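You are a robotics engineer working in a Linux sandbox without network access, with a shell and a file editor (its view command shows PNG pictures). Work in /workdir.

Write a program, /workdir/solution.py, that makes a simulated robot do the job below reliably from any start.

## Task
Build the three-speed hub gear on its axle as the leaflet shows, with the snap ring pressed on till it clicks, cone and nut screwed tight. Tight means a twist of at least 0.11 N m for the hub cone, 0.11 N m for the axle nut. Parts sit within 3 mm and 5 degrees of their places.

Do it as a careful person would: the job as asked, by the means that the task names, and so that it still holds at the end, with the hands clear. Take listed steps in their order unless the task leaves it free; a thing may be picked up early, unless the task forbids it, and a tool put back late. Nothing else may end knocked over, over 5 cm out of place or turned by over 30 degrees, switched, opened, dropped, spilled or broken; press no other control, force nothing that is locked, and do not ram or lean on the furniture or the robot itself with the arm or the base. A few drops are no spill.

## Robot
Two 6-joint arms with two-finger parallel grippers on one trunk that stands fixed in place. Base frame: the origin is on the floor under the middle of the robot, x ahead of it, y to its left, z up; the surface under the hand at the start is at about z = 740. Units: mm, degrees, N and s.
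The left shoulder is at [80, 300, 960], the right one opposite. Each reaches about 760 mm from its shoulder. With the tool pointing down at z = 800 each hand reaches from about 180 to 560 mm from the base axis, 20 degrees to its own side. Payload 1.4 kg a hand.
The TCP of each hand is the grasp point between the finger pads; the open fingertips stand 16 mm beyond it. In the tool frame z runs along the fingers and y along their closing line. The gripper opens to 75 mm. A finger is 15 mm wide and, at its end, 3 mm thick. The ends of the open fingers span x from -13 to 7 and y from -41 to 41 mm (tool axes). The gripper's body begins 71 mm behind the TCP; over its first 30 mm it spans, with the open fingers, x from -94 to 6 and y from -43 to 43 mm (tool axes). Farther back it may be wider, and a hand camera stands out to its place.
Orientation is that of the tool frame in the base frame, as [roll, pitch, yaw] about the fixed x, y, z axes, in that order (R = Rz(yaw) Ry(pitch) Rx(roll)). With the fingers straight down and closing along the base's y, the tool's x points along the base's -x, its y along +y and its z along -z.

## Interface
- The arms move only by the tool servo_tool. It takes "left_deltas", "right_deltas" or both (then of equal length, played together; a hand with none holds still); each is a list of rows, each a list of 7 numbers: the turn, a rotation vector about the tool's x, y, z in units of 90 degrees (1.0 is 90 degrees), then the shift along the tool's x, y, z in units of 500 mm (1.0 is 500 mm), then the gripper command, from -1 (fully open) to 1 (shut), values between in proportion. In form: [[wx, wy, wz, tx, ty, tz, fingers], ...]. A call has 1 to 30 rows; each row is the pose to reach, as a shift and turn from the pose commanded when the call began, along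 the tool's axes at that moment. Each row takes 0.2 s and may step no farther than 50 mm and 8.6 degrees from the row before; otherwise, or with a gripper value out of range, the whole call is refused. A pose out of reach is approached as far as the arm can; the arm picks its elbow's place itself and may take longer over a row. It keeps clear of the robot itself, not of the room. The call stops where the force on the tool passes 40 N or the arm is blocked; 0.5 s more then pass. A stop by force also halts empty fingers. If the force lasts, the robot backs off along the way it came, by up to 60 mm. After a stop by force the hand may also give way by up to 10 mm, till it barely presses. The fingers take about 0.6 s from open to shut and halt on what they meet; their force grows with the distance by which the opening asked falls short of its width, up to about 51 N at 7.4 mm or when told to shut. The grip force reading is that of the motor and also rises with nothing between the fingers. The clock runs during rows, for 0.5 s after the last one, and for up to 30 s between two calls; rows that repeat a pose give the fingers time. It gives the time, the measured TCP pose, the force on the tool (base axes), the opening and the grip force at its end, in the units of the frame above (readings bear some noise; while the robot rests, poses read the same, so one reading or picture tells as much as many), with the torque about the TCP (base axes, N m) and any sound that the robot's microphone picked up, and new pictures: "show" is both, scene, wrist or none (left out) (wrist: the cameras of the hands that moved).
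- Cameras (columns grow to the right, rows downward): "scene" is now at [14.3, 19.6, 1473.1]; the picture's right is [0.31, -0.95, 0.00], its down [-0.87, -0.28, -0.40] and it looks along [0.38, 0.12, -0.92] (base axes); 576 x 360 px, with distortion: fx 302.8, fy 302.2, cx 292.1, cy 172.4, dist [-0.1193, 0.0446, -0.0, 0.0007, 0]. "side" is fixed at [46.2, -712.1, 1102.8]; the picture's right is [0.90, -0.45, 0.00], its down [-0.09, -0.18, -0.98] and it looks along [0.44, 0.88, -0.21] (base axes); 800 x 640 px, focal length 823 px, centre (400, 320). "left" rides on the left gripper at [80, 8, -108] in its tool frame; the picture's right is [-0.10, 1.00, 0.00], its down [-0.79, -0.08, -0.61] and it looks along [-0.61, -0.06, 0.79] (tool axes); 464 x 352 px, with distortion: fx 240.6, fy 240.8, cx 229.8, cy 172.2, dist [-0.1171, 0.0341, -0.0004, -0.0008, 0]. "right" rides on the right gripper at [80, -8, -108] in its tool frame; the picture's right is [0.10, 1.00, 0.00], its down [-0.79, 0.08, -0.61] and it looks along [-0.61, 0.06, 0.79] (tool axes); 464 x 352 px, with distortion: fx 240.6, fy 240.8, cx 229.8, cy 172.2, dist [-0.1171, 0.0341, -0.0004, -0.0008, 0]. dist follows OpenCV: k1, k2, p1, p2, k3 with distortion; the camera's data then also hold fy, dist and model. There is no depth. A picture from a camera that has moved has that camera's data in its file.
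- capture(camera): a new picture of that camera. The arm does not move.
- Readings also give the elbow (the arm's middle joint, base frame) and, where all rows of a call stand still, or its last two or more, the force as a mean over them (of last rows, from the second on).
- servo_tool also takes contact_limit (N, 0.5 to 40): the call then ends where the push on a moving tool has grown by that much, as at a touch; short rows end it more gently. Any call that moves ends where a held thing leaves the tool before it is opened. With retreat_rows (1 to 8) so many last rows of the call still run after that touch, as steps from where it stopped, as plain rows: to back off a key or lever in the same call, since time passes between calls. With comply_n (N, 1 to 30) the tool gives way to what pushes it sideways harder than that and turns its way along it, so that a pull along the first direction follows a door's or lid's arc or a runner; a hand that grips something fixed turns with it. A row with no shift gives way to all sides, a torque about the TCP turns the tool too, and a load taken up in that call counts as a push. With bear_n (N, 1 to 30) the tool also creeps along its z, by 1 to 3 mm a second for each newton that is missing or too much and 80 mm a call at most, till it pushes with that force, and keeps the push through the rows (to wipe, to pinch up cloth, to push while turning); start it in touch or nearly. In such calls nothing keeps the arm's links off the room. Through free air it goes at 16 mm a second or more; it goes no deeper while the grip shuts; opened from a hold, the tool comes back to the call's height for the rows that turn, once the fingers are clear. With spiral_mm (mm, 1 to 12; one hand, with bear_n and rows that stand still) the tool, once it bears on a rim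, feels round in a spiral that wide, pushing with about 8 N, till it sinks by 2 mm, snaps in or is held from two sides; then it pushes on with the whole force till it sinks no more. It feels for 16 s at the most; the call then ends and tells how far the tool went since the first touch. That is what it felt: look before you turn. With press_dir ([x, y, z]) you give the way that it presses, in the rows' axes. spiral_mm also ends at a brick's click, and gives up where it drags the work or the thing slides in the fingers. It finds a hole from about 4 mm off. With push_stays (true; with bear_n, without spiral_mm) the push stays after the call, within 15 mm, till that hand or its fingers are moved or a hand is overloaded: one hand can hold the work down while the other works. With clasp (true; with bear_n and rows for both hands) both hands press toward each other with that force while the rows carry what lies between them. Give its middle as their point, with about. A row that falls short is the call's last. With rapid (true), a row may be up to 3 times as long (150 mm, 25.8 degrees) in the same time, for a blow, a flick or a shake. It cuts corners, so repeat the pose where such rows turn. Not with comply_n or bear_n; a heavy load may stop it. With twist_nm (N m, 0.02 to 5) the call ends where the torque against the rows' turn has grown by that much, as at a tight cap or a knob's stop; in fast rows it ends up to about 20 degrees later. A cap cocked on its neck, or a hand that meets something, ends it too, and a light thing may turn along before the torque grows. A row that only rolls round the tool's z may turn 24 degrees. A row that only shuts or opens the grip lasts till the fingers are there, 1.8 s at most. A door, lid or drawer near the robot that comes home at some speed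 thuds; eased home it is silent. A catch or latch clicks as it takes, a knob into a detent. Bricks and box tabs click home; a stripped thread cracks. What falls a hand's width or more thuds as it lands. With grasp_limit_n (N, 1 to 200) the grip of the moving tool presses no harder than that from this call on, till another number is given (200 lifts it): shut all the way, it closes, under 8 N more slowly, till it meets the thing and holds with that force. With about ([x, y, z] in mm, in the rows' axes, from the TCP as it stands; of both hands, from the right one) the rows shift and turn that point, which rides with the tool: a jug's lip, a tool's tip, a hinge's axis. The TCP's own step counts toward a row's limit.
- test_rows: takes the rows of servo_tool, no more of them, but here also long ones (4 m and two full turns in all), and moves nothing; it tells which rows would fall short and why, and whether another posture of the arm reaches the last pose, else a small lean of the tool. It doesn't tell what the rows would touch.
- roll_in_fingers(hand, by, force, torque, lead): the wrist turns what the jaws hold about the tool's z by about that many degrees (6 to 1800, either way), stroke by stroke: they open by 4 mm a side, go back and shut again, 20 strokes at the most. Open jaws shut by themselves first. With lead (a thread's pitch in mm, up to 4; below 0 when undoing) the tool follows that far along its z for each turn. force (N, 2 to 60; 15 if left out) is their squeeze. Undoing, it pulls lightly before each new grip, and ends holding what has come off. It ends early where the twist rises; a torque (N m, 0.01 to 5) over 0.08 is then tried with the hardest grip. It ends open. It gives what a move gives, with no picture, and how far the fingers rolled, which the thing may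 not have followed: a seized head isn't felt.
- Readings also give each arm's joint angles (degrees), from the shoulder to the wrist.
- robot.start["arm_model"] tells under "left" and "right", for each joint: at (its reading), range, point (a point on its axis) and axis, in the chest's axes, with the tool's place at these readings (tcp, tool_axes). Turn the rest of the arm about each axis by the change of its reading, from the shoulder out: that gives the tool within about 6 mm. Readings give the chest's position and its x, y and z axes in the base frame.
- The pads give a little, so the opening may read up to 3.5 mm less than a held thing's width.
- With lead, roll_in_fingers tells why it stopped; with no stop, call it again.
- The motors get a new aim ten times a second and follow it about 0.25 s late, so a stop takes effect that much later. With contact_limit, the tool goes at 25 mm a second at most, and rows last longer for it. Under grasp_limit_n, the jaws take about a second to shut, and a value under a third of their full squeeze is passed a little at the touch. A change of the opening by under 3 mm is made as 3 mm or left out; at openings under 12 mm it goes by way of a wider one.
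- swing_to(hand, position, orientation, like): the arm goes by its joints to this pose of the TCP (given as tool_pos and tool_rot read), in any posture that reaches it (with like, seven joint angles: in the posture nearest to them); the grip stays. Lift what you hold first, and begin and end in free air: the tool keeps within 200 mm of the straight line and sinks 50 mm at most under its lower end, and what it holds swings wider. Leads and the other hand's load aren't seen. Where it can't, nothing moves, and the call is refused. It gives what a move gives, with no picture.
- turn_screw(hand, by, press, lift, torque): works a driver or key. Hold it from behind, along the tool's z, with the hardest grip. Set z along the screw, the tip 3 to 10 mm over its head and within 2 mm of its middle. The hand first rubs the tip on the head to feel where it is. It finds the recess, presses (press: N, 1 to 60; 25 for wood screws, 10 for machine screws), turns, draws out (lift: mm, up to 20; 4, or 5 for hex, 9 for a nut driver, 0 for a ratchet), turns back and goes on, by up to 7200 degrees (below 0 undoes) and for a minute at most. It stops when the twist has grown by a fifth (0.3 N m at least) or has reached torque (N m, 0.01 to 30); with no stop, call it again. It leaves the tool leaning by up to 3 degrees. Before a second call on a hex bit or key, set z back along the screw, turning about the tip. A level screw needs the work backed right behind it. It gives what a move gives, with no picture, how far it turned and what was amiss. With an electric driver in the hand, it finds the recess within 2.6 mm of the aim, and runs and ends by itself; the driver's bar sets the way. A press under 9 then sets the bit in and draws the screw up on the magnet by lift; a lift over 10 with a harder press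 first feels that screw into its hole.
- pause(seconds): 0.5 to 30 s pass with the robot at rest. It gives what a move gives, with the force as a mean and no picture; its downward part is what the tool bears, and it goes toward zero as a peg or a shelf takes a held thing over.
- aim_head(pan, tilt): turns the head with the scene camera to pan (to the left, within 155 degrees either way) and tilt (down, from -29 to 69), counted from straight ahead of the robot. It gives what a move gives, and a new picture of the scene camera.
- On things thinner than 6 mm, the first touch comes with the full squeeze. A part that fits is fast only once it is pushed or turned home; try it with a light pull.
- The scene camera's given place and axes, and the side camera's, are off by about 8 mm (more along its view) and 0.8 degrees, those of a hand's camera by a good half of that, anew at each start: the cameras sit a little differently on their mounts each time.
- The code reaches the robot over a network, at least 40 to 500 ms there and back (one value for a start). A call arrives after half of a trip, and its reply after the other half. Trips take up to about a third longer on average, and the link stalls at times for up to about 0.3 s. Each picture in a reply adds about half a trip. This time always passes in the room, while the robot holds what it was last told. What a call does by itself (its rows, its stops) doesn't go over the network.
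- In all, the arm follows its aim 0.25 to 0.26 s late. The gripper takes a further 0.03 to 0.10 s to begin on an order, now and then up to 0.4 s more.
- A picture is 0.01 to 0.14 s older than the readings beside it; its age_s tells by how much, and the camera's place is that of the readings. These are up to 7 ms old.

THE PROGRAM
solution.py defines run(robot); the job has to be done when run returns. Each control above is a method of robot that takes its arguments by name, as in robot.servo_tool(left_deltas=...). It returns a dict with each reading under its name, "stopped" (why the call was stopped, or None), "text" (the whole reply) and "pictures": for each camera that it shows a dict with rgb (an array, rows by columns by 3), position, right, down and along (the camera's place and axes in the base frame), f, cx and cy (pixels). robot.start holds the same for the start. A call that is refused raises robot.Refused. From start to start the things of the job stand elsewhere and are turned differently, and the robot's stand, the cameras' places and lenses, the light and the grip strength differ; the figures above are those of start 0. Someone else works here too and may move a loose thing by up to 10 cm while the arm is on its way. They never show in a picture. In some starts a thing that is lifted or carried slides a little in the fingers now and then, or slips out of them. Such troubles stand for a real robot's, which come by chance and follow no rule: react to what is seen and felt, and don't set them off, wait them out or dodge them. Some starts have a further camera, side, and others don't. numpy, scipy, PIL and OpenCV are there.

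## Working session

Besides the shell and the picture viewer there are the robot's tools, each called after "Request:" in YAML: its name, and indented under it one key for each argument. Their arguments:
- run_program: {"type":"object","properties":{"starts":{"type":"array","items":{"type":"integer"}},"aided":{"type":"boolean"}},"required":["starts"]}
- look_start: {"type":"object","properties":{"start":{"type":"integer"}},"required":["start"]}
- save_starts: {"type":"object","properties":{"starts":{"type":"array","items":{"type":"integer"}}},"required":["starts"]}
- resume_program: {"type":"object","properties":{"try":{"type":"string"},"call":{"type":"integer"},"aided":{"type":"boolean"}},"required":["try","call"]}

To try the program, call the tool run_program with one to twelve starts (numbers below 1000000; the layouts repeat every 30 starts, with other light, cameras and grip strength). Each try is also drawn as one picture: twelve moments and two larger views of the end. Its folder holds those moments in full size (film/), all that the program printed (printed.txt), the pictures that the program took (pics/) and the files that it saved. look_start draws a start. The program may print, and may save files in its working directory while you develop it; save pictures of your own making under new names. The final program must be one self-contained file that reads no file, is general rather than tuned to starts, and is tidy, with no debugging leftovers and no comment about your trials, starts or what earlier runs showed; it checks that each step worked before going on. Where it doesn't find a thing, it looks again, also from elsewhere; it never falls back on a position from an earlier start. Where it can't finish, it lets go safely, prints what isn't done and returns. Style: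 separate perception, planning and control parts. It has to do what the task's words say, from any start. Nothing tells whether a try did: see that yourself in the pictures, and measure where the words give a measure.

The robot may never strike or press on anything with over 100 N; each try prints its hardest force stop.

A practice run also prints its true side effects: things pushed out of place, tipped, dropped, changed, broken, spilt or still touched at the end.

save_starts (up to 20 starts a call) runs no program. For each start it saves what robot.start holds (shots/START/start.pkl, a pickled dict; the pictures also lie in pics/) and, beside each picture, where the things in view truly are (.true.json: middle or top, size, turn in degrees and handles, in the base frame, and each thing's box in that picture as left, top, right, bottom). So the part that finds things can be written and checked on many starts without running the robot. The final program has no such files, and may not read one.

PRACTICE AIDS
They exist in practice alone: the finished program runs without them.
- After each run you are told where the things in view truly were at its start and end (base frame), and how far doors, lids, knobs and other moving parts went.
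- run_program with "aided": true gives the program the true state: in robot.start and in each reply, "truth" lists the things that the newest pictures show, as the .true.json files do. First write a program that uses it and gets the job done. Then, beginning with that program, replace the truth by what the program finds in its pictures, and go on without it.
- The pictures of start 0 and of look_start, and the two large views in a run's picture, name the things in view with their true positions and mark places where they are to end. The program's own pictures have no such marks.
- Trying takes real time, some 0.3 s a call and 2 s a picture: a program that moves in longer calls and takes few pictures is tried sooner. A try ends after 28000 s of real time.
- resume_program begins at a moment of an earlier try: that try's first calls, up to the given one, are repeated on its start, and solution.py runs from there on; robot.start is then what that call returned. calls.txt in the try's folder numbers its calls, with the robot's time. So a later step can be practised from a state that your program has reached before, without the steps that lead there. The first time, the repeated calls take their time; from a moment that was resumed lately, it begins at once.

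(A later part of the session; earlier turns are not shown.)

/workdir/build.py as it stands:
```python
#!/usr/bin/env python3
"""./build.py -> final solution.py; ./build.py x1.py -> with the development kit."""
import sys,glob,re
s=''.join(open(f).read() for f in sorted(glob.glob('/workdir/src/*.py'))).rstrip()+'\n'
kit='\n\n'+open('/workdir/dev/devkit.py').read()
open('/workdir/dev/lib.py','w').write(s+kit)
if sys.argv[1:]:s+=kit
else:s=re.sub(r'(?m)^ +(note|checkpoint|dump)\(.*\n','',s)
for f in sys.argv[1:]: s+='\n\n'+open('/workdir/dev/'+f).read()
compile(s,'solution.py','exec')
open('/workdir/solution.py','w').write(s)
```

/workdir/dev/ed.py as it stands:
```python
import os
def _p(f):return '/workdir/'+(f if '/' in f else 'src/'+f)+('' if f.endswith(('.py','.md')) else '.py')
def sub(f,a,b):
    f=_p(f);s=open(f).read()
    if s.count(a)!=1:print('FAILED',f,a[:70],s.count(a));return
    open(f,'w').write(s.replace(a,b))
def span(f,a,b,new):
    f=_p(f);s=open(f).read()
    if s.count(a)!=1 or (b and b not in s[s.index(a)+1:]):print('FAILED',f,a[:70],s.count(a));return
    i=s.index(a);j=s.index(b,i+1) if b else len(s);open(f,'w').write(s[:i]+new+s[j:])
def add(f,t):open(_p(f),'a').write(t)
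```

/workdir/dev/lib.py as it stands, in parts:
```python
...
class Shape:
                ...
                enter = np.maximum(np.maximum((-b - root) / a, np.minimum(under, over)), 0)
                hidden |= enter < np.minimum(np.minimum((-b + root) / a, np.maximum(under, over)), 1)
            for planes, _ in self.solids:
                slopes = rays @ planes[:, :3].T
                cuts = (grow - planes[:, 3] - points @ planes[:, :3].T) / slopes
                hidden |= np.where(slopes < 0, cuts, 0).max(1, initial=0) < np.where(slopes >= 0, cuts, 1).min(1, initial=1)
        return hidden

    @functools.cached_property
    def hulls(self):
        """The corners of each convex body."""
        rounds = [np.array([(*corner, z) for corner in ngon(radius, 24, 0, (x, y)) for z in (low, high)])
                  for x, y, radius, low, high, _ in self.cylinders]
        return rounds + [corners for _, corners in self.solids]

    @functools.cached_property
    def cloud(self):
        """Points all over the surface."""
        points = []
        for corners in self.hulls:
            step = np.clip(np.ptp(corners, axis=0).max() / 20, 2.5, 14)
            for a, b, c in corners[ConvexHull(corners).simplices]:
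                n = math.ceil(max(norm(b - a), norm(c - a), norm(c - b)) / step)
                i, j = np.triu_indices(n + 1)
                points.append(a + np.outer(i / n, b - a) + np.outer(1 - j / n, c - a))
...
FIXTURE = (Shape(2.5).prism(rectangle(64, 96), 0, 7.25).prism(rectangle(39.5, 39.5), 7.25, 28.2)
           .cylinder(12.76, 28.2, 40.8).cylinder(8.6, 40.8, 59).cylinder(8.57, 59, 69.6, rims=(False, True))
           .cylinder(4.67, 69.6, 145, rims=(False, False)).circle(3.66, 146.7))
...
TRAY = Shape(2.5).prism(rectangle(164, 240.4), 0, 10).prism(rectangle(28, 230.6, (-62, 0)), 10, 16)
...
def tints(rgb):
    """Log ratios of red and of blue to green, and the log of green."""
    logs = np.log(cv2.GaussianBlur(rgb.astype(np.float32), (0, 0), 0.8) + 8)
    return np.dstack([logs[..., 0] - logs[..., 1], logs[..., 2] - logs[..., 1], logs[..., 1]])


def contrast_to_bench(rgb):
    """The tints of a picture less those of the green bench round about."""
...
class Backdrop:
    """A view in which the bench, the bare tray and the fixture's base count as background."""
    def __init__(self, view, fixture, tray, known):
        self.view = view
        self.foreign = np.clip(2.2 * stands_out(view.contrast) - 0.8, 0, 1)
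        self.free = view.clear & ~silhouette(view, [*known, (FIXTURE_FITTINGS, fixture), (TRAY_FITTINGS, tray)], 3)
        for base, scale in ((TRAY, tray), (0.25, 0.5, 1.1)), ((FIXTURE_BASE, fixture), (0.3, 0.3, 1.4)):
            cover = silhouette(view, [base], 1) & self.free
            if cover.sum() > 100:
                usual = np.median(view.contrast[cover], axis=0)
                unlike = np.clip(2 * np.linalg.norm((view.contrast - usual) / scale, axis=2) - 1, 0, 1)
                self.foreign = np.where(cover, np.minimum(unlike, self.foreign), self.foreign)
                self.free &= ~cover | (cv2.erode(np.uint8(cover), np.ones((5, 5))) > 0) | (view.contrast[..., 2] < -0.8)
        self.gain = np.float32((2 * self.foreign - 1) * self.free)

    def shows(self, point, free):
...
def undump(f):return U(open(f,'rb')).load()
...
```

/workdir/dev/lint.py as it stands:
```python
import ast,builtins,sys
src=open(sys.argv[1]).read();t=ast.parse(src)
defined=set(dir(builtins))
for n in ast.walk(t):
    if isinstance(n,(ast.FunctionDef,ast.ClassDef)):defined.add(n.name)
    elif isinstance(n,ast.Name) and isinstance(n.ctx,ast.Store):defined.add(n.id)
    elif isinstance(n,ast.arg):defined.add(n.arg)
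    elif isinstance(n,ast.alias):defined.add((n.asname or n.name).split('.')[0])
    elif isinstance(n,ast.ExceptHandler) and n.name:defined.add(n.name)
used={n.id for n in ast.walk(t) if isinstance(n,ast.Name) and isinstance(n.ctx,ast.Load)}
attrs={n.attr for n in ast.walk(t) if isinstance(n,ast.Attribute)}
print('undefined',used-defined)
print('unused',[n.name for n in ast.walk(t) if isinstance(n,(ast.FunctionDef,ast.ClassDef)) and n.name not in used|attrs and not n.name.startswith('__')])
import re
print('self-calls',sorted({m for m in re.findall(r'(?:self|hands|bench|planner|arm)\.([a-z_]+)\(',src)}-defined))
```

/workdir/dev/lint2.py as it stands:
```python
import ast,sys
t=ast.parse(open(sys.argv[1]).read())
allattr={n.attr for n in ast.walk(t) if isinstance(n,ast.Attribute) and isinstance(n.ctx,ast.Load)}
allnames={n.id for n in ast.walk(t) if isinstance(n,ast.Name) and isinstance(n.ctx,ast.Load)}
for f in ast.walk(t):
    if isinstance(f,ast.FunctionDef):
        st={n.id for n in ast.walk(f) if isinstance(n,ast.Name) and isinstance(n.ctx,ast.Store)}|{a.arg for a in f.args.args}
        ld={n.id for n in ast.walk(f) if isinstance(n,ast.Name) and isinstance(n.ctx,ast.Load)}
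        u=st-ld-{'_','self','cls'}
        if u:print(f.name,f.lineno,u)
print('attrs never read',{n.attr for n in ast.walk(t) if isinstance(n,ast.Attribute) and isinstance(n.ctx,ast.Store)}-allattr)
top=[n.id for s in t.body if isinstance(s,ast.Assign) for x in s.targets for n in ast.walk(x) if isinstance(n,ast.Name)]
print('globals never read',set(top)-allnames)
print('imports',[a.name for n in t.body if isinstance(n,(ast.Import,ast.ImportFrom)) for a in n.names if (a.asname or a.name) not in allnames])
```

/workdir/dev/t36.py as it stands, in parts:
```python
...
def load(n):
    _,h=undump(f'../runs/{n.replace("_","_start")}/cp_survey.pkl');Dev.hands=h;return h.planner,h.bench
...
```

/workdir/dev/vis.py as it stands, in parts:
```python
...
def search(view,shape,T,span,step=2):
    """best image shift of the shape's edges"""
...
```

```bash
cd /workdir; sed -n 1,150p src/40_vision.py; cat src/42_colour.py; grep -n "\.image\|\.slopes\|\.contrast\|\.attention\|\.novelty" src/*.py | grep -v "^src/40_vision.py:[0-9]\{1,2\}:" | cut -c1-130; ls -la runs/071_start267/survey.pkl
```

```text
# ---------------------------------------------------------------------------
# Perception: fitting models to pictures
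# ---------------------------------------------------------------------------

class View:
    """A picture with its lens, the camera's pose and the robot's own parts that stand in it."""

    def __init__(self, picture, pose, blockers=()):
        self.picture, self.rgb = picture, picture["rgb"]
        self.focal = np.array([picture["f"], picture.get("fy", picture["f"])])
        self.centre = np.array([picture["cx"], picture["cy"]])
        self.distortion = np.array(picture.get("dist", [0] * 5), float)
        self.pose = pose
        self.blockers = list(blockers)
        self.slack = 1.0
        self.novelty = self.attention = None

    def image(self):
        """The picture with its noise smoothed and its shadows lifted."""
        return cv2.GaussianBlur(255 * (self.rgb.astype(np.float32) / 255) ** 0.8, (0, 0), 0.6)

    @property
    @functools.lru_cache(maxsize=8)
    def slopes(self):
        return [cv2.Sobel(self.image, -1, dx, 1 - dx) / 8 * (1 if self.attention is None else self.attention[..., None]) for dx in (1, 0)]

    def contrast(self):
        return contrast_to_bench(self.rgb)

    def clear(self):
        """The pixels that no part of the robot covers."""
        return ~silhouette(self, self.blockers, 3)

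    def attend(self, earlier, bodies):
        """Heeds only the bodies and what has come into the picture since an earlier one from the same place."""
        kernel, now, before = np.ones((3, 3)), np.log(self.image + 25), np.log(earlier.image + 25)
        change = np.maximum(now - cv2.dilate(before, kernel), cv2.erode(before, kernel) - now).max(2)
        self.novelty = np.where(earlier.clear, cv2.morphologyEx(np.clip(change / 0.1 - 0.6, 0, 1), cv2.MORPH_CLOSE, kernel), 0.5)
        heeded = np.maximum(cv2.dilate(np.maximum(self.novelty, ~earlier.clear), np.ones((5, 5))), silhouette(self, bodies, 5))
        self.attention = cv2.blur(np.float32(np.maximum(heeded, 0.15)), (3, 3))

    def pixels(self, points):
        """Pixels of points given in the camera's frame."""
        depth = np.maximum(points[:, 2], 1)
        x, y = np.clip(points[:, 0] / depth, -3, 3), np.clip(points[:, 1] / depth, -3, 3)
        r2 = x * x + y * y
        k1, k2, p1, p2, k3 = self.distortion
        gain = 1 + r2 * (k1 + r2 * (k2 + r2 * k3))
        return np.c_[x * gain + 2 * p1 * x * y + p2 * (r2 + 2 * x * x),
                     y * gain + p1 * (r2 + 2 * y * y) + 2 * p2 * x * y] * self.focal + self.centre

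    def project(self, points):
        return self.pixels(apply(inv(self.pose), np.reshape(points, (-1, 3))))

    def scale(self, pose):
        """Pixels to the millimetre at a pose."""
        return self.focal[0] / norm(pose[:3, 3] - self.pose[:3, 3])

    def on_level(self, pixels, z):
        """Where the rays through the pixels meet the level z."""
        lens = np.array([[self.focal[0], 0, self.centre[0]], [0, self.focal[1], self.centre[1]], [0, 0, 1]])
        flat = cv2.undistortPoints(np.reshape(pixels, (-1, 1, 2)).astype(float), lens, self.distortion)[:, 0]
        rays = np.c_[flat, np.ones(len(flat))] @ self.pose[:3, :3].T
        return self.pose[:3, 3] + rays * ((z - self.pose[2, 3]) / np.minimum(rays[:, 2:], -1e-3))

    def inside(self, pixels, border=3):
        return ((pixels > border) & (pixels < np.array(self.rgb.shape[1::-1]) - 1 - border)).all(-1)

    def sees(self, points, others, owner=None):
        """Which of the points neither the other bodies nor the hands hide."""
        free = np.ones(len(points), bool)
        for shape, pose in (*others, *(blocker for blocker in self.blockers if blocker[0] is not owner)):
            into = inv(pose)
            free[free] = ~shape.hides(apply(into, points[free]), apply(into, self.pose[:3, 3]), 0.4)
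        return free

    def edges(self, shape, pose, others=()):
        """The shape's visible edge samples: points, pixels, image normals and weights."""
        to_camera = inv(self.pose) @ pose
        eye = inv(to_camera)[:3, 3]
        points, tangents = shape.edges(eye)
        seen = apply(to_camera, points)
        pixels = self.pixels(seen)
        keep = self.inside(pixels) & (seen[:, 2] > 20) & ~shape.hides(points, eye, -0.2)
        keep[keep] = self.sees(apply(pose, points[keep]), others, shape)
        points, pixels = points[keep], pixels[keep]
        along = self.pixels(apply(to_camera, points + 0.5 * tangents[keep])) - pixels
        length = np.linalg.norm(along, axis=1) + 1e-9
        normals = np.c_[-along[:, 1], along[:, 0]] / length[:, None]
        return points, pixels, normals, np.minimum(1, length * shape.spacing)

    def seek(self, pixels, normals, reach):
        """Offset along each normal to the likeliest edge in the picture, and how distinct it is (0 to 1)."""
        steps = np.arange(-reach - 1.5, reach + 1.51, 0.5)
        lines = pixels[:, None] + steps[None, :, None] * normals[:, None]
        across = np.c_[normals[:, 1], -normals[:, 0]][:, None]
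        profile = sum(sample(self.image, lines + side * across) for side in (-0.8, 0, 0.8)) / 3
        slope = cv2.blur(np.linalg.norm(profile[:, 2:] - profile[:, :-2], axis=2), (3, 1))
        if self.attention is not None:
            slope *= sample(self.attention, lines[:, 1:-1])
        left, middle, right, steps = slope[:, :-2], slope[:, 1:-1], slope[:, 2:], steps[2:-2]
        merit = np.sqrt(middle) * ((middle >= left) & (middle > right)) * np.exp(-(steps / reach) ** 2)
        best = np.arange(len(pixels)), merit.argmax(1)
        bend = np.minimum(left[best] - 2 * middle[best] + right[best], -1e-6)
        offsets = steps[best[1]] + np.clip(0.25 * (left[best] - right[best]) / bend, -0.5, 0.5)
        return offsets, np.clip((middle[best] - 3) / 8, 0, 1) * (merit[best] > 0)

    def gradients(self, pose, points, normals):
        """How far edge samples move along their normals when the shape shifts and turns in its own frame."""
        to_camera = inv(self.pose) @ pose
        seen = apply(to_camera, points)
        pixels = self.pixels(seen)
        shift = np.array([((self.pixels(seen + 0.05 * axis) - pixels) * normals).sum(1) / 0.05
                          for axis in to_camera[:3, :3].T]).T
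        return np.c_[shift, np.radians(np.cross(points, shift))]


def sample(image, pixels):
    pixels = pixels.astype(np.float32)
    return cv2.remap(image, pixels[..., 0], pixels[..., 1], cv2.INTER_LINEAR, borderMode=cv2.BORDER_REPLICATE)


Fit = collections.namedtuple("Fit", "pose score samples information")
EDGE_NOISE = 0.8


def spread(shift, turn, pose=None, about=(0, 0, 0)):
    """Covariance of a pose in its own frame, from deviations along and about the base frame's axes."""
    R = np.eye(3) if pose is None else pose[:3, :3].T
    mix = np.zeros((6, 6))
    mix[:3, :3] = mix[3:, 3:] = R
    mix[:3, 3:] = np.radians(np.cross(about, R.T).T)
    return mix @ np.diag(np.r_[np.ones(3) * shift, np.ones(3) * turn] ** 2) @ mix.T


def solve_edges(rows, prior, state, reach):
    """The step that best closes the offsets of edge samples, its information, and how well each sample then agrees."""
    offsets, weights, distinct, J = rows[:, 0], rows[:, 1], rows[:, 2], rows[:, 3:]
    step = np.zeros(J.shape[1])
    for scale in reach / np.array([1, 1.7, 2.4, 3]):
        w = weights * distinct / (1 + ((J @ step - offsets) / scale) ** 2) ** 2 / EDGE_NOISE ** 2
        information = J.T @ (J * w[:, None])
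        step = np.linalg.solve(information + prior, J.T @ (w * offsets) - prior @ state)
    return step, information, distinct * np.exp(-((J @ step - offsets) / 0.9) ** 2)


def fit(shape, pose, covariance, views, others=(), reaches=(4, 3, 2, 2), start=None):
def tints(rgb):
    """Log ratios of red and of blue to green, and the log of green."""
    logs = np.log(cv2.GaussianBlur(rgb.astype(np.float32), (0, 0), 0.8) + 8)
    return np.dstack([logs[..., 0] - logs[..., 1], logs[..., 2] - logs[..., 1], logs[..., 1]])


def contrast_to_bench(rgb):
    """The tints of a picture less those of the green bench round about."""
    tint = tints(rgb)
    green = (tint[..., :2].max(2) < -0.02) & (tint[..., :2].sum(2) < -0.17) & (tint[..., 2] > 4.3)
    if green.sum() < 500:
        return tint - np.float32([-0.2, -0.17, 4.95])
    usual = np.median(tint[green], axis=0)
    plain = (np.abs(tint - usual) < (0.09, 0.09, 0.6)).all(2).astype(np.float32)[..., None]
    small = cv2.resize(np.dstack([tint * plain, plain]), None, fx=0.125, fy=0.125, interpolation=cv2.INTER_AREA)
    small = cv2.GaussianBlur(small, (0, 0), 2.5) + np.r_[usual, 1].astype(np.float32) * 0.002
    return tint - cv2.resize(small[..., :3] / small[..., 3:], rgb.shape[1::-1])


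def stands_out(contrast):
    """How surely (0 to 1) each pixel shows something other than the bench."""
    hue = np.hypot(contrast[..., 0], contrast[..., 1])
    return np.clip(np.maximum(hue / 0.26, np.abs(contrast[..., 2] + 0.1) / 0.8), 0, 1)


def silhouette(view, things, grow=0):
    """Mask of the pixels that the shapes cover."""
    mask = np.zeros(view.rgb.shape[:2], np.uint8)
    for shape, pose in things:
        for corners in shape.hulls:
            seen = apply(inv(view.pose) @ pose, corners)
            seen = seen[(seen[:, 2] > 5) & (np.abs(seen[:, :2]).max(1) < 2.5 * seen[:, 2])]
            if len(seen) > 2:
                cv2.fillConvexPoly(mask, cv2.convexHull((view.pixels(seen) * 16).round().astype(np.int32)), 1, shift=4)
    return cv2.dilate(mask, np.ones((2 * grow + 1,) * 2, np.uint8)) > 0


def blobs(mask, least):
    """The pixels of each patch of a mask."""
    count, labels, stats, _ = cv2.connectedComponentsWithStats(mask.astype(np.uint8))
    for label in range(1, count):
        left, top, width, height, area = stats[label]
        if area >= least:
            yield np.argwhere(labels[top:top + height, left:left + width] == label)[:, ::-1] + (left, top)


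src/40_vision.py:100:        profile = sum(sample(self.image, lines + side * across) for side in (-0.8, 0, 0.8)) / 3
src/40_vision.py:102:        if self.attention is not None:
src/40_vision.py:103:            slope *= sample(self.attention, lines[:, 1:-1])
src/40_vision.py:234:    right, down = (sample(slope, pixels + shifts[:, None]) for slope in view.slopes)
src/40_vision.py:264:        light = np.log(sample(view.image, pixels[None])[0].sum(1) + 30)
src/47_finding.py:35:        for pixels in blobs(is_steel_blue(view.contrast) & view.clear, 300):
src/47_finding.py:76:    wood, seen = Grid.votes(views, [is_wood(view.contrast) for view in views], TABLE + 10)
src/47_finding.py:125:        view.attention = np.float32(view.clear)
src/48_survey.py:88:        self.foreign = np.clip(2.2 * stands_out(view.contrast) - 0.8, 0, 1)
src/48_survey.py:93:                usual = np.median(view.contrast[cover], axis=0)
src/48_survey.py:94:                unlike = np.clip(2 * np.linalg.norm((view.contrast - usual) / scale, axis=2) - 1, 0, 1)
src/48_survey.py:96:                self.free &= ~cover | (cv2.erode(np.uint8(cover), np.ones((5, 5))) > 0) | (view.contrast[..., 
src/48_survey.py:130:        tint = shared ** 3 @ self.view.contrast[window][near] / ((shared ** 3).sum() + 1e-6)
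src/48_survey.py:140:                yield pixels.mean(0), width / norm(ahead), self.view.contrast[pixels[:, 1], pixels[:, 0]].mea
src/48_survey.py:263:    foreign = [(stands_out(view.contrast) > 0.5) & ~silhouette(view, known, 5) for view in views]
src/49_gauging.py:78:        gains = (watcher.novelty - 0.5) * ~silhouette(watcher, watcher.blockers[1:])
src/49_gauging.py:147:        view.attention = np.float32(view.clear)
-rw-r--r-- 1 agent agent 17254733 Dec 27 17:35 runs/071_start267/survey.pkl
```

```bash
cd /workdir/dev; ./py t42.py 071_start255 > /tmp/old.txt; cat > e5.py <<'E'
from ed import *
sub('40_vision','''class View:
    """A picture with its lens''','''BRIGHTENED = 255 * (np.arange(256, dtype=np.float32) / 255) ** 0.8


def recent(method):
    """A property that takes much memory: it is kept only for the few objects that were asked for it last."""
    return property(functools.lru_cache(maxsize=8)(method))


class View:
    """A picture with its lens''')
sub('40_vision','''    @functools.cached_property
    def image(self):''','''    @recent
    def image(self):''')
sub('40_vision','cv2.GaussianBlur(255 * (self.rgb.astype(np.float32) / 255) ** 0.8, (0, 0), 0.6)','cv2.GaussianBlur(BRIGHTENED[self.rgb], (0, 0), 0.6)')
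sub('40_vision','''    @property
    @functools.lru_cache(maxsize=8)
    def slopes''','''    @recent
    def slopes''')
sub('40_vision','''    @functools.cached_property
    def contrast(self):
        return contrast_to_bench(self.rgb)
''','''    @functools.cached_property
    def ground(self):
        return bench_tints(tints(self.rgb))

    @recent
    def contrast(self):
        """The tints of the picture less those of the green bench round about."""
        return tints(self.rgb) - cv2.resize(self.ground, self.rgb.shape[1::-1])
''')
sub('42_colour','''def contrast_to_bench(rgb):
    """The tints of a picture less those of the green bench round about."""
    tint = tints(rgb)
''','''def bench_tints(tint):
    """A coarse map of the green bench's tints among those of a picture."""
''')
sub('42_colour','return tint - np.float32([-0.2, -0.17, 4.95])','return np.float32([[(-0.2, -0.17, 4.95)]])')
sub('42_colour','return tint - cv2.resize(small[..., :3] / small[..., 3:], rgb.shape[1::-1])','return small[..., :3] / small[..., 3:]')
sub('48_survey','self.foreign = np.where(cover, np.minimum(unlike, self.foreign), self.foreign)','self.foreign[cover] = np.minimum(unlike, self.foreign)[cover]')
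sub('48_survey','''        self.gain = np.float32((2 * self.foreign - 1) * self.free)
''','''
    @recent
    def gain(self):
        return (2 * self.foreign - 1) * self.free
''')
E
./py e5.py; cd ..; ./build.py; cd dev; ./py t42.py 071_start255 > /tmp/new.txt; diff /tmp/old.txt /tmp/new.txt | cut -c1-120; grep -c stock /tmp/new.txt; cat > t43.py <<'E'
from lib import *
import importlib.util
sp=importlib.util.spec_from_file_location('old','../final1.py');old=importlib.util.module_from_spec(sp);sp.loader.exec_module(old)
views,close,cal=undump('../runs/071_start255/survey.pkl')
worst=0
for v in views[::4]+close[::4]:
    o=old.View(v.picture,v.pose)
    assert v.image.dtype==o.image.dtype==np.float32 and v.contrast.dtype==o.contrast.dtype
    worst=max(worst,np.abs(v.image-o.image).max(),np.abs(v.contrast-o.contrast).max())
p=dict(v.picture,rgb=np.full_like(v.rgb,90));print(worst,np.abs(View(p,v.pose).contrast-old.View(p,v.pose).contrast).max(),Backdrop(v,cal.places[FIXTURE],cal.places[TRAY],[]).gain.dtype)
E
./py t43.py
```

```text
4,5c4,5
< lib 96 peak 96 cpu 0.4
< loaded 112 peak 112 cpu 0.4
---
> lib 96 peak 96 cpu 0.3
> loaded 112 peak 111 cpu 0.4
7,9c7,9
< calibrated 250 peak 258 cpu 7.9
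< clutter 253 peak 258 cpu 9.2
< refined 291 peak 291 cpu 13.9
---
> calibrated 190 peak 209 cpu 7.6
> clutter 191 peak 209 cpu 8.9
> refined 198 peak 209 cpu 13.3
23c23
< stock 432 peak 442 cpu 51.1
---
> stock 248 peak 267 cpu 51.9
14
0 4.7683716e-07 float32
```

```bash
cd /workdir; (cd dev; python lint.py ../solution.py; python lint2.py ../solution.py); cp solution.py final2.py; rm -rf runs/074*/pics __pycache__; free -m | head -2
```

```text
undefined set()
unused []
self-calls []
attrs never read {'__doc__'}
globals never read set()
imports []
               total        used        free      shared  buff/cache   available
Mem:            3984         398        2978          13         844        3586
```

Request:
run_program:
  starts: [337,339,340,341,342,347,351,352,356,358]

```text
start 337: the program ran to its end; ended at 2662 s after 1690 calls; force stops 0; side effects: none; picture: runs/075_start337/film.png
truly, at the start (base frame, mm): planet cage middle [419.0, 467.0, 749.0], turned 4.0 degrees; pinion pin middle [408.0, -53.0, 764.0], turned -79.0 degrees; planet pinion middle [459.0, 178.0, 745.0], turned 7.0 degrees; pinion pin middle [415.0, -92.0, 764.0], turned -79.0 degrees; planet pinion middle [495.0, 415.0, 745.0], turned 170.0 degrees; pinion pin middle [423.0, -132.0, 764.0], turned -79.0 degrees; planet pinion middle [409.0, 254.0, 745.0], turned -51.0 degrees; cage plate middle [467.0, -57.0, 762.0], turned -39.0 degrees; sliding clutch middle [577.0, 180.0, 749.0], turned 129.0 degrees; gear ring middle [616.0, 107.0, 760.0], turned -147.0 degrees; clutch spring middle [590.0, -122.0, 747.0], turned -80.0 degrees; pawl middle [527.0, 50.0, 747.0], turned -2.0 degrees; ball ring middle [383.0, 331.0, 750.0], turned -65.0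 degrees; sprocket driver middle [437.0, 89.0, 754.0], turned -156.0 degrees; sprocket middle [502.0, -136.0, 762.0], turned -69.0 degrees; hub ball race middle [484.0, -222.0, 762.0], turned -79.0 degrees
truly, at the end (base frame, mm): planet cage middle [508.0, 130.0, 791.0], turned -53.0 degrees; pinion pin middle [493.0, 136.0, 804.0], turned -59.0 degrees; planet pinion middle [520.0, 140.0, 805.0], turned -126.0 degrees; pinion pin middle [520.0, 140.0, 804.0], turned -180.0 degrees; planet pinion middle [493.0, 136.0, 805.0], turned 130.0 degrees; pinion pin middle [511.0, 115.0, 804.0], turned 74.0 degrees; planet pinion middle [511.0, 115.0, 805.0], turned 66.0 degrees; cage plate middle [508.0, 130.0, 812.0], turned -46.0 degrees; sliding clutch middle [508.0, 130.0, 824.0], turned 130.0 degrees; gear ring middle [508.0, 130.0, 808.0], turned 175.0 degrees; clutch spring middle [508.0, 130.0, 843.0], turned 124.0 degrees; pawl middle [510.0, 147.0, 829.0], turned -4.0 degrees; ball ring middle [508.0, 130.0, 832.0], turned -97.0 degrees; sprocket driver middle [508.0, 130.0, 846.0], turned -180.0 degrees; sprocket middle [509.0, 130.0, 849.0], turned -59.0 degrees; hub ball race middle [508.0, 130.0, 859.0], turned -44.0 degrees
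Setback at the hub cone: the fingers do not get round the hub cone.
The hub gear is built.

start 339: the program ran to its end; ended at 2674 s after 1775 calls; force stops 0; side effects: none; picture: runs/075_start339/film.png
truly, at the start (base frame, mm): planet cage middle [385.0, -179.0, 749.0], turned 127.0 degrees; pinion pin middle [472.0, -92.0, 764.0], turned -90.0 degrees; planet pinion middle [392.0, 206.0, 745.0], turned 75.0 degrees; pinion pin middle [472.0, -132.0, 764.0], turned -90.0 degrees; planet pinion middle [333.0, 52.0, 745.0], turned -1.0 degrees; pinion pin middle [472.0, -172.0, 764.0], turned -90.0 degrees; planet pinion middle [531.0, 345.0, 745.0], turned -159.0 degrees; cage plate middle [529.0, -107.0, 762.0], turned -50.0 degrees; sliding clutch middle [469.0, 402.0, 749.0], turned -37.0 degrees; gear ring middle [649.0, -12.0, 760.0], turned -164.0 degrees; clutch spring middle [582.0, 3.0, 749.0], turned 51.0 degrees; pawl middle [684.0, -83.0, 747.0], turned 164.0 degrees; pawl middle [647.0, -190.0, 747.0], turned 127.0 degrees; ball ring middle [566.0, 203.0, 750.0], turned 53.0 degrees; sprocket driver middle [395.0, 123.0, 754.0], turned -156.0 degrees; sprocket middle [549.0, -191.0, 762.0], turned -80.0 degrees
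truly, at the end (base frame, mm): planet cage middle [508.0, 30.0, 791.0], turned -95.0 degrees; pinion pin middle [524.0, 29.0, 804.0], turned 59.0 degrees; planet pinion middle [499.0, 18.0, 805.0], turned 71.0 degrees; pinion pin middle [499.0, 17.0, 804.0], turned -57.0 degrees; planet pinion middle [501.0, 44.0, 805.0], turned -126.0 degrees; pinion pin middle [501.0, 44.0, 804.0], turned -164.0 degrees; planet pinion middle [523.0, 29.0, 805.0], turned 8.0 degrees; cage plate middle [508.0, 30.0, 812.0], turned 27.0 degrees; sliding clutch middle [508.0, 30.0, 824.0], turned -84.0 degrees; gear ring middle [508.0, 30.0, 808.0], turned 166.0 degrees; clutch spring middle [508.0, 30.0, 843.0], turned 17.0 degrees; pawl middle [692.0, -96.0, 742.0], turned -127.0 degrees; pawl middle [504.0, 13.0, 829.0], turned 166.0 degrees; ball ring middle [566.0, 203.0, 750.0], turned 53.0 degrees; sprocket driver middle [395.0, 123.0, 754.0], turned -156.0 degrees; sprocket middle [549.0, -191.0, 762.0], turned -80.0 degrees
Setback at the pawl: the right arm does not reach.
Setback at the pawl: the fingers missed the pawl.
Setback at the pawl: there is no way to take the pawl.
Setback at the pawl: there is no way to take the pawl.
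Setback at the pawl: there is no way to take the pawl.
Setback at the pawl: there is no way to take the pawl.
Setback at the pawl: there is no way to take the pawl.
Setback at the pawl: the pawl was not found.
Setback at the pawl: the pawl was not found.
Setback at the pawl: the pawl was not found.
Setback at the pawl: the pawl was not found.
Setback at the pawl: the pawl was not found.
Setback at the pawl: the pawl was not found.
Stopped: the pawl could not be fitted.
Not fitted: pawl, ball ring, sprocket driver, sprocket, snap ring, ball race, hub cone, axle nut.

start 340: the program ran to its end; ended at 3061 s after 1633 calls; force stops 0; side effects: none; picture: runs/075_start340/film.png
truly, at the start (base frame, mm): planet cage middle [433.0, 324.0, 749.0], turned -6.0 degrees; pinion pin middle [410.0, -40.0, 764.0], turned -92.0 degrees; planet pinion middle [382.0, 418.0, 745.0], turned -31.0 degrees; pinion pin middle [409.0, -80.0, 764.0], turned -92.0 degrees; planet pinion middle [344.0, 382.0, 745.0], turned -174.0 degrees; pinion pin middle [408.0, -120.0, 764.0], turned -92.0 degrees; planet pinion middle [591.0, 445.0, 745.0], turned -35.0 degrees; cage plate middle [467.0, -57.0, 762.0], turned -52.0 degrees; sliding clutch middle [578.0, 222.0, 749.0], turned -129.0 degrees; gear ring middle [528.0, 338.0, 760.0], turned 28.0 degrees; clutch spring middle [521.0, 74.0, 749.0], turned -138.0 degrees; pawl middle [603.0, -46.0, 747.0], turned -23.0 degrees; pawl middle [307.0, -194.0, 747.0], turned 15.0 degrees; ball ring middle [335.0, -30.0, 750.0], turned -91.0 degrees; sprocket driver middle [510.0, 182.0, 754.0], turned -148.0 degrees; sprocket middle [484.0, -142.0, 762.0], turned -82.0 degrees
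truly, at the end (base frame, mm): planet cage middle [458.0, 80.0, 791.0], turned -83.0 degrees; pinion pin middle [448.0, 93.0, 804.0], turned -90.0 degrees; planet pinion middle [452.0, 66.0, 805.0], turned 30.0 degrees; pinion pin middle [452.0, 65.0, 804.0], turned 17.0 degrees; planet pinion middle [448.0, 92.0, 805.0], turned 128.0 degrees; pinion pin middle [473.0, 83.0, 804.0], turned 142.0 degrees; planet pinion middle [473.0, 83.0, 805.0], turned 143.0 degrees; cage plate middle [458.0, 80.0, 812.0], turned -78.0 degrees; sliding clutch middle [458.0, 80.0, 824.0], turned -143.0 degrees; gear ring middle [457.0, 80.0, 808.0], turned -12.0 degrees; clutch spring middle [458.0, 80.0, 843.0], turned -66.0 degrees; pawl middle [461.0, 97.0, 829.0], turned -12.0 degrees; pawl middle [454.0, 63.0, 829.0], turned -12.0 degrees; ball ring middle [457.0, 80.0, 832.0], turned -68.0 degrees; sprocket driver middle [458.0, 80.0, 846.0], turned -164.0 degrees; sprocket middle [457.0, 81.0, 849.0], turned -42.0 degrees
Setback at the planet cage: the left arm stopped: stopped in row 5 (left hand): the held thing left the tool; the commanded pose is now the measured one.
The hub gear is built.

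start 341: the program ran to its end; ended at 2851 s after 1536 calls; force stops 0; side effects: none; picture: runs/075_start341/film.png
truly, at the start (base frame, mm): planet cage middle [381.0, 212.0, 749.0], turned -99.0 degrees; pinion pin middle [441.0, -41.0, 764.0], turned -96.0 degrees; planet pinion middle [585.0, 177.0, 745.0], turned -171.0 degrees; pinion pin middle [436.0, -81.0, 764.0], turned -96.0 degrees; planet pinion middle [407.0, 36.0, 745.0], turned -166.0 degrees; pinion pin middle [432.0, -121.0, 764.0], turned -96.0 degrees; planet pinion middle [355.0, 326.0, 745.0], turned 130.0 degrees; cage plate middle [496.0, -63.0, 762.0], turned -56.0 degrees; sliding clutch middle [272.0, 200.0, 749.0], turned -167.0 degrees; gear ring middle [385.0, 119.0, 760.0], turned 149.0 degrees; clutch spring middle [283.0, 36.0, 749.0], turned 129.0 degrees; pawl middle [564.0, 136.0, 747.0], turned -5.0 degrees; pawl middle [333.0, 26.0, 747.0], turned -101.0 degrees; ball ring middle [538.0, 68.0, 750.0], turned -89.0 degrees; sprocket driver middle [561.0, 428.0, 754.0], turned -127.0 degrees; sprocket middle [506.0, -149.0, 762.0], turned -86.0 degrees
truly, at the end (base frame, mm): planet cage middle [458.0, 80.0, 791.0], turned 164.0 degrees; pinion pin middle [447.0, 91.0, 804.0], turned -176.0 degrees; planet pinion middle [454.0, 65.0, 805.0], turned -83.0 degrees; pinion pin middle [454.0, 65.0, 804.0], turned -66.0 degrees; planet pinion middle [473.0, 84.0, 805.0], turned -7.0 degrees; pinion pin middle [473.0, 84.0, 804.0], turned 59.0 degrees; planet pinion middle [447.0, 91.0, 805.0], turned 67.0 degrees; cage plate middle [459.0, 80.0, 812.0], turned -74.0 degrees; sliding clutch middle [458.0, 80.0, 824.0], turned 149.0 degrees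; gear ring middle [457.0, 80.0, 808.0], turned 168.0 degrees; clutch spring middle [458.0, 80.0, 843.0], turned 168.0 degrees; pawl middle [461.0, 96.0, 829.0], turned 168.0 degrees; ball ring middle [458.0, 79.0, 832.0], turned -74.0 degrees; sprocket driver middle [457.0, 80.0, 846.0], turned -167.0 degrees; sprocket middle [457.0, 80.0, 849.0], turned -47.0 degrees; hub ball race middle [458.0, 80.0, 859.0], turned -69.0 degrees
The hub gear is built.

start 342: the program ran to its end; ended at 2950 s after 1752 calls; force stops 0; side effects: none; picture: runs/075_start342/film.png
truly, at the start (base frame, mm): planet cage middle [549.0, 148.0, 749.0], turned 12.0 degrees; pinion pin middle [312.0, -7.0, 764.0], turned -90.0 degrees; planet pinion middle [514.0, 308.0, 745.0], turned 143.0 degrees; pinion pin middle [312.0, -47.0, 764.0], turned -90.0 degrees; planet pinion middle [455.0, 170.0, 745.0], turned -151.0 degrees; pinion pin middle [312.0, -87.0, 764.0], turned -90.0 degrees; planet pinion middle [307.0, 247.0, 745.0], turned -6.0 degrees; cage plate middle [369.0, -22.0, 762.0], turned -50.0 degrees; sliding clutch middle [481.0, 100.0, 749.0], turned 118.0 degrees; gear ring middle [298.0, 349.0, 760.0], turned 126.0 degrees; clutch spring middle [556.0, 5.0, 749.0], turned 113.0 degrees; pawl middle [239.0, -23.0, 747.0], turned -13.0 degrees; pawl middle [445.0, 41.0, 747.0], turned -22.0 degrees; ball ring middle [586.0, 352.0, 750.0], turned -26.0 degrees; sprocket driver middle [410.0, 425.0, 754.0], turned -70.0 degrees; sprocket middle [389.0, -107.0, 762.0], turned -80.0 degrees
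truly, at the end (base frame, mm): planet cage middle [408.0, 130.0, 791.0], turned -73.0 degrees; pinion pin middle [423.0, 134.0, 804.0], turned -173.0 degrees; planet pinion middle [405.0, 114.0, 805.0], turned -147.0 degrees; pinion pin middle [397.0, 141.0, 804.0], turned -64.0 degrees; planet pinion middle [397.0, 140.0, 805.0], turned -174.0 degrees; pinion pin middle [405.0, 114.0, 804.0], turned 55.0 degrees; planet pinion middle [423.0, 135.0, 805.0], turned 93.0 degrees; cage plate middle [408.0, 130.0, 812.0], turned -72.0 degrees; sliding clutch middle [408.0, 130.0, 824.0], turned 116.0 degrees; gear ring middle [408.0, 130.0, 808.0], turned 37.0 degrees; clutch spring middle [408.0, 130.0, 843.0], turned 116.0 degrees; pawl middle [398.0, 143.0, 829.0], turned -143.0 degrees; ball ring middle [408.0, 130.0, 832.0], turned -65.0 degrees; sprocket driver middle [408.0, 130.0, 846.0], turned -106.0 degrees; sprocket middle [408.0, 131.0, 849.0], turned -107.0 degrees; hub ball race middle [408.0, 130.0, 859.0], turned -53.0 degrees
Setback at the hub cone: the hub cone is not where it was.
The hub gear is built.

start 347: the program ran to its end; ended at 2786 s after 1494 calls; force stops 0; side effects: none; picture: runs/075_start347/film.png
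truly, at the start (base frame, mm): planet cage middle [338.0, 392.0, 749.0], turned 61.0 degrees; pinion pin middle [415.0, -31.0, 764.0], turned -88.0 degrees; planet pinion middle [385.0, 50.0, 745.0], turned 1.0 degrees; pinion pin middle [417.0, -71.0, 764.0], turned -88.0 degrees; planet pinion middle [546.0, 39.0, 745.0], turned -177.0 degrees; pinion pin middle [418.0, -111.0, 764.0], turned -88.0 degrees; planet pinion middle [297.0, 88.0, 745.0], turned 55.0 degrees; cage plate middle [473.0, -44.0, 762.0], turned -48.0 degrees; sliding clutch middle [649.0, 378.0, 749.0], turned -159.0 degrees; gear ring middle [496.0, 339.0, 760.0], turned -65.0 degrees; clutch spring middle [601.0, -30.0, 749.0], turned 88.0 degrees; pawl middle [338.0, -68.0, 747.0], turned 127.0 degrees; pawl middle [477.0, -292.0, 747.0], turned 155.0 degrees; ball ring middle [576.0, 224.0, 750.0], turned -92.0 degrees; sprocket driver middle [493.0, 439.0, 754.0], turned -180.0 degrees; sprocket middle [496.0, -128.0, 762.0], turned -78.0 degrees
truly, at the end (base frame, mm): planet cage middle [458.0, 80.0, 791.0], turned -62.0 degrees; pinion pin middle [445.0, 89.0, 804.0], turned -73.0 degrees; planet pinion middle [445.0, 89.0, 805.0], turned 14.0 degrees; pinion pin middle [472.0, 86.0, 804.0], turned 163.0 degrees; planet pinion middle [472.0, 86.0, 805.0], turned 5.0 degrees; pinion pin middle [457.0, 64.0, 804.0], turned 56.0 degrees; planet pinion middle [456.0, 64.0, 805.0], turned 73.0 degrees; cage plate middle [458.0, 79.0, 812.0], turned -68.0 degrees; sliding clutch middle [458.0, 80.0, 824.0], turned 176.0 degrees; gear ring middle [457.0, 80.0, 808.0], turned 25.0 degrees; pawl middle [465.0, 65.0, 829.0], turned -154.0 degrees; pawl middle [450.0, 96.0, 829.0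], turned -154.0 degrees; ball ring middle [458.0, 80.0, 832.0], turned -108.0 degrees; sprocket driver middle [458.0, 80.0, 846.0], turned 139.0 degrees; sprocket middle [458.0, 81.0, 849.0], turned -101.0 degrees; hub ball race middle [458.0, 80.0, 859.0], turned -55.0 degrees
The hub gear is built.

start 351: the program ran to its end; ended at 2904 s after 1631 calls; force stops 0; side effects: none; picture: runs/075_start351/film.png
truly, at the start (base frame, mm): planet cage middle [309.0, -14.0, 749.0], turned 142.0 degrees; pinion pin middle [391.0, 60.0, 764.0], turned -90.0 degrees; planet pinion middle [417.0, 206.0, 745.0], turned -114.0 degrees; pinion pin middle [391.0, 20.0, 764.0], turned -90.0 degrees; planet pinion middle [601.0, 278.0, 745.0], turned -98.0 degrees; pinion pin middle [391.0, -20.0, 764.0], turned -90.0 degrees; planet pinion middle [293.0, 545.0, 745.0], turned 3.0 degrees; cage plate middle [448.0, 45.0, 762.0], turned -50.0 degrees; sliding clutch middle [503.0, 177.0, 749.0], turned -79.0 degrees; gear ring middle [586.0, 388.0, 760.0], turned -68.0 degrees; clutch spring middle [563.0, 27.0, 749.0], turned 38.0 degrees; pawl middle [565.0, -28.0, 747.0], turned 148.0 degrees; pawl middle [319.0, 123.0, 747.0], turned 123.0 degrees; ball ring middle [422.0, 279.0, 750.0], turned -33.0 degrees; sprocket driver middle [363.0, 454.0, 754.0], turned -8.0 degrees; sprocket middle [468.0, -40.0, 762.0], turned -80.0 degrees
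truly, at the end (base frame, mm): planet cage middle [458.0, 180.0, 791.0], turned -160.0 degrees; pinion pin middle [464.0, 166.0, 804.0], turned 44.0 degrees; planet pinion middle [442.0, 182.0, 805.0], turned -131.0 degrees; pinion pin middle [442.0, 182.0, 804.0], turned -54.0 degrees; planet pinion middle [464.0, 166.0, 805.0], turned 16.0 degrees; pinion pin middle [467.0, 193.0, 804.0], turned 99.0 degrees; planet pinion middle [467.0, 192.0, 805.0], turned 162.0 degrees; cage plate middle [458.0, 180.0, 812.0], turned -35.0 degrees; sliding clutch middle [458.0, 180.0, 824.0], turned 108.0 degrees; gear ring middle [458.0, 180.0, 808.0], turned 179.0 degrees; clutch spring middle [458.0, 180.0, 843.0], turned 42.0 degrees; pawl middle [457.0, 162.0, 829.0], turned 176.0 degrees; pawl middle [458.0, 197.0, 829.0], turned -1.0 degrees; ball ring middle [458.0, 180.0, 832.0], turned -49.0 degrees; sprocket driver middle [458.0, 180.0, 846.0], turned -47.0 degrees; sprocket middle [458.0, 181.0, 849.0], turned -45.0 degrees
The hub gear is built.

start 352: the program ran to its end; ended at 2712 s after 1728 calls; force stops 0; side effects: none; picture: runs/075_start352/film.png
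truly, at the start (base frame, mm): planet cage middle [367.0, 202.0, 749.0], turned -143.0 degrees; pinion pin middle [340.0, -67.0, 764.0], turned -83.0 degrees; planet pinion middle [385.0, 293.0, 745.0], turned -172.0 degrees; pinion pin middle [345.0, -107.0, 764.0], turned -83.0 degrees; planet pinion middle [286.0, 314.0, 745.0], turned -116.0 degrees; pinion pin middle [351.0, -147.0, 764.0], turned -83.0 degrees; planet pinion middle [333.0, 283.0, 745.0], turned 171.0 degrees; cage plate middle [399.0, -75.0, 762.0], turned -43.0 degrees; sliding clutch middle [464.0, 270.0, 749.0], turned -107.0 degrees; gear ring middle [562.0, -63.0, 760.0], turned -72.0 degrees; clutch spring middle [251.0, -101.0, 749.0], turned 146.0 degrees; pawl middle [313.0, 89.0, 747.0], turned -122.0 degrees; pawl middle [239.0, -34.0, 747.0], turned 154.0 degrees; ball ring middle [338.0, 437.0, 750.0], turned 164.0 degrees; sprocket driver middle [538.0, 341.0, 754.0], turned 149.0 degrees; sprocket middle [429.0, -156.0, 762.0], turned -73.0 degrees
truly, at the end (base frame, mm): planet cage middle [408.0, 80.0, 791.0], turned 145.0 degrees; pinion pin middle [401.0, 94.0, 804.0], turned -104.0 degrees; planet pinion middle [401.0, 94.0, 805.0], turned 134.0 degrees; pinion pin middle [400.0, 67.0, 804.0], turned -66.0 degrees; planet pinion middle [400.0, 67.0, 805.0], turned -124.0 degrees; pinion pin middle [424.0, 80.0, 804.0], turned 60.0 degrees; planet pinion middle [424.0, 80.0, 805.0], turned -83.0 degrees; cage plate middle [408.0, 80.0, 812.0], turned -89.0 degrees; sliding clutch middle [408.0, 80.0, 824.0], turned -136.0 degrees; gear ring middle [408.0, 80.0, 808.0], turned 163.0 degrees; clutch spring middle [408.0, 80.0, 843.0], turned -167.0 degrees; pawl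 middle [413.0, 96.0, 829.0], turned 163.0 degrees; pawl middle [402.0, 63.0, 829.0], turned 163.0 degrees; ball ring middle [407.0, 80.0, 832.0], turned 76.0 degrees; sprocket driver middle [408.0, 80.0, 846.0], turned 121.0 degrees; sprocket middle [407.0, 80.0, 849.0], turned 4.0 degrees
Setback at the pawl: the left arm stopped: stopped in row 10 (left hand): the held thing left the tool; the commanded pose is now the measured one.
The hub gear is built.

start 356: the program ran to its end; ended at 2705 s after 1726 calls; force stops 0; side effects: none; picture: runs/075_start356/film.png
truly, at the start (base frame, mm): planet cage middle [299.0, -166.0, 749.0], turned -143.0 degrees; pinion pin middle [493.0, -200.0, 764.0], turned -105.0 degrees; planet pinion middle [325.0, 40.0, 745.0], turned -127.0 degrees; pinion pin middle [483.0, -239.0, 764.0], turned -105.0 degrees; planet pinion middle [580.0, 58.0, 745.0], turned 49.0 degrees; pinion pin middle [472.0, -277.0, 764.0], turned -105.0 degrees; planet pinion middle [477.0, 236.0, 745.0], turned -98.0 degrees; cage plate middle [545.0, -230.0, 762.0], turned -65.0 degrees; sliding clutch middle [330.0, 99.0, 749.0], turned -148.0 degrees; gear ring middle [564.0, -20.0, 760.0], turned -90.0 degrees; clutch spring middle [537.0, -498.0, 749.0], turned -68.0 degrees; pawl middle [490.0, -482.0, 747.0], turned 67.0 degrees; pawl middle [498.0, -144.0, 742.0], turned -94.0 degrees; ball ring middle [558.0, 175.0, 750.0], turned -103.0 degrees; sprocket driver middle [380.0, -44.0, 754.0], turned -59.0 degrees; sprocket middle [541.0, -316.0, 762.0], turned -95.0 degrees
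truly, at the end (base frame, mm): planet cage middle [458.0, -120.0, 791.0], turned -105.0 degrees; pinion pin middle [447.0, -132.0, 804.0], turned -73.0 degrees; planet pinion middle [473.0, -123.0, 805.0], turned -21.0 degrees; pinion pin middle [453.0, -105.0, 804.0], turned -174.0 degrees; pinion pin middle [474.0, -123.0, 804.0], turned 61.0 degrees; planet pinion middle [453.0, -105.0, 805.0], turned -167.0 degrees; cage plate middle [458.0, -120.0, 812.0], turned -98.0 degrees; sliding clutch middle [458.0, -120.0, 824.0], turned 175.0 degrees; gear ring middle [458.0, -119.0, 808.0], turned 152.0 degrees; clutch spring middle [458.0, -120.0, 843.0], turned -28.0 degrees; pawl middle [465.0, -104.0, 829.0], turned 153.0 degrees; pawl middle [450.0, -134.0, 829.0], turned -27.0 degrees; ball ring middle [457.0, -120.0, 832.0], turned -137.0 degrees; sprocket driver middle [458.0, -120.0, 846.0], turned -67.0 degrees; sprocket middle [457.0, -120.0, 849.0], turned -64.0 degrees; hub ball race middle [458.0, -120.0, 859.0], turned -72.0 degrees
The hub gear is built.

start 358: the program ran to its end; ended at 2869 s after 1606 calls; force stops 0; side effects: none; picture: runs/075_start358/film.png
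truly, at the start (base frame, mm): planet cage middle [285.0, 137.0, 749.0], turned -175.0 degrees; pinion pin middle [375.0, -71.0, 764.0], turned -85.0 degrees; planet pinion middle [340.0, 2.0, 745.0], turned -174.0 degrees; pinion pin middle [379.0, -111.0, 764.0], turned -85.0 degrees; planet pinion middle [327.0, -151.0, 745.0], turned -9.0 degrees; pinion pin middle [382.0, -151.0, 764.0], turned -85.0 degrees; planet pinion middle [257.0, 77.0, 745.0], turned 99.0 degrees; cage plate middle [433.0, -81.0, 762.0], turned -45.0 degrees; sliding clutch middle [495.0, 149.0, 749.0], turned -54.0 degrees; gear ring middle [463.0, 326.0, 760.0], turned -141.0 degrees; clutch spring middle [413.0, 1.0, 758.0], turned 116.0 degrees; pawl middle [374.0, -323.0, 747.0], turned -89.0 degrees; pawl middle [214.0, -344.0, 747.0], turned -77.0 degrees; ball ring middle [315.0, 243.0, 750.0], turned 118.0 degrees; sprocket driver middle [487.0, 43.0, 754.0], turned -60.0 degrees; sprocket middle [461.0, -163.0, 762.0], turned -75.0 degrees
truly, at the end (base frame, mm): planet cage middle [408.0, 30.0, 791.0], turned 158.0 degrees; pinion pin middle [399.0, 42.0, 804.0], turned -98.0 degrees; planet pinion middle [403.0, 15.0, 805.0], turned -53.0 degrees; pinion pin middle [402.0, 15.0, 804.0], turned -38.0 degrees; planet pinion middle [398.0, 42.0, 805.0], turned 0.0 degrees; pinion pin middle [424.0, 32.0, 804.0], turned 78.0 degrees; planet pinion middle [424.0, 31.0, 805.0], turned -147.0 degrees; cage plate middle [408.0, 30.0, 812.0], turned -83.0 degrees; sliding clutch middle [408.0, 30.0, 824.0], turned -56.0 degrees; gear ring middle [408.0, 29.0, 808.0], turned -178.0 degrees; pawl middle [408.0, 46.0, 829.0], turned 2.0 degrees; pawl middle [409.0, 12.0, 829.0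], turned 2.0 degrees; ball ring middle [408.0, 29.0, 832.0], turned 102.0 degrees; sprocket driver middle [408.0, 29.0, 846.0], turned -1.0 degrees; sprocket middle [408.0, 30.0, 849.0], turned 1.0 degrees; hub ball race middle [408.0, 29.0, 859.0], turned -42.0 degrees
Setback at the planet cage: the fingers do not get round the clutch spring.
Setback at the sprocket: the parts at the axle do not look as they should.
The hub gear is built.
```

```bash
cd /workdir; cat > dev/endpics.py <<'E'
import sys,glob,json,re,numpy as np,cv2
sys.path.insert(0,'/workdir');sys.dont_write_bytecode=True
run=sys.argv[1];axles=eval(sys.argv[2]);tiles=[]
for st,(x,y) in axles.items():
    fs=sorted(glob.glob(f'/workdir/runs/{run}_start{st}/pics/*.png'),key=lambda f:int(re.search(r'/(\d+)_[a-z]+\.png',f)[1]))
    f=fs[-1];j=json.load(open(f[:-4]+'.json'));im=cv2.imread(f)
    R=np.array([j['right'],j['down'],j['along']]);p=R@(np.array([x,y,845.])-j['position'])
    k=j['f']/p[2];u,v=j['cx']+p[0]*k,j['cy']+p[1]*k;s=3.0/k
    M=np.array([[s,0,150-u*s],[0,s,230-v*s]]);t=cv2.warpAffine(im,M,(300,460),flags=cv2.INTER_CUBIC)
    cv2.putText(t,str(st),(5,22),0,0.7,(0,255,255),2);tiles.append(t)
while len(tiles)%5:tiles.append(tiles[0]*0)
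cv2.imwrite('/workdir/pics/end_'+run+'.png',np.vstack([np.hstack(tiles[i:i+5]) for i in range(0,len(tiles),5)]))
E
python dev/endpics.py 075 "{337:(508,130),340:(458,80),341:(458,80),342:(408,130),347:(458,80),351:(458,180),352:(408,80),356:(458,-120),358:(408,30)}"; grep -n "detour pawl\|SETBACK" runs/064_start129/log.txt | head | cut -c1-150; ls -d runs/*_start{9,39,69,99,129,159,189} 2>/dev/null
```

```text
305:   c902 SETBACK the parts at the axle do not look as they should
320:   c938 SETBACK the parts at the axle do not look as they should
345:   c995 SETBACK the parts at the axle do not look as they should
360:   c1028 detour pawl right 45.0 -8.0 [389.5  17.8 763.7] 0.0 28
runs/057_start39
runs/061_start69
runs/064_start129
```

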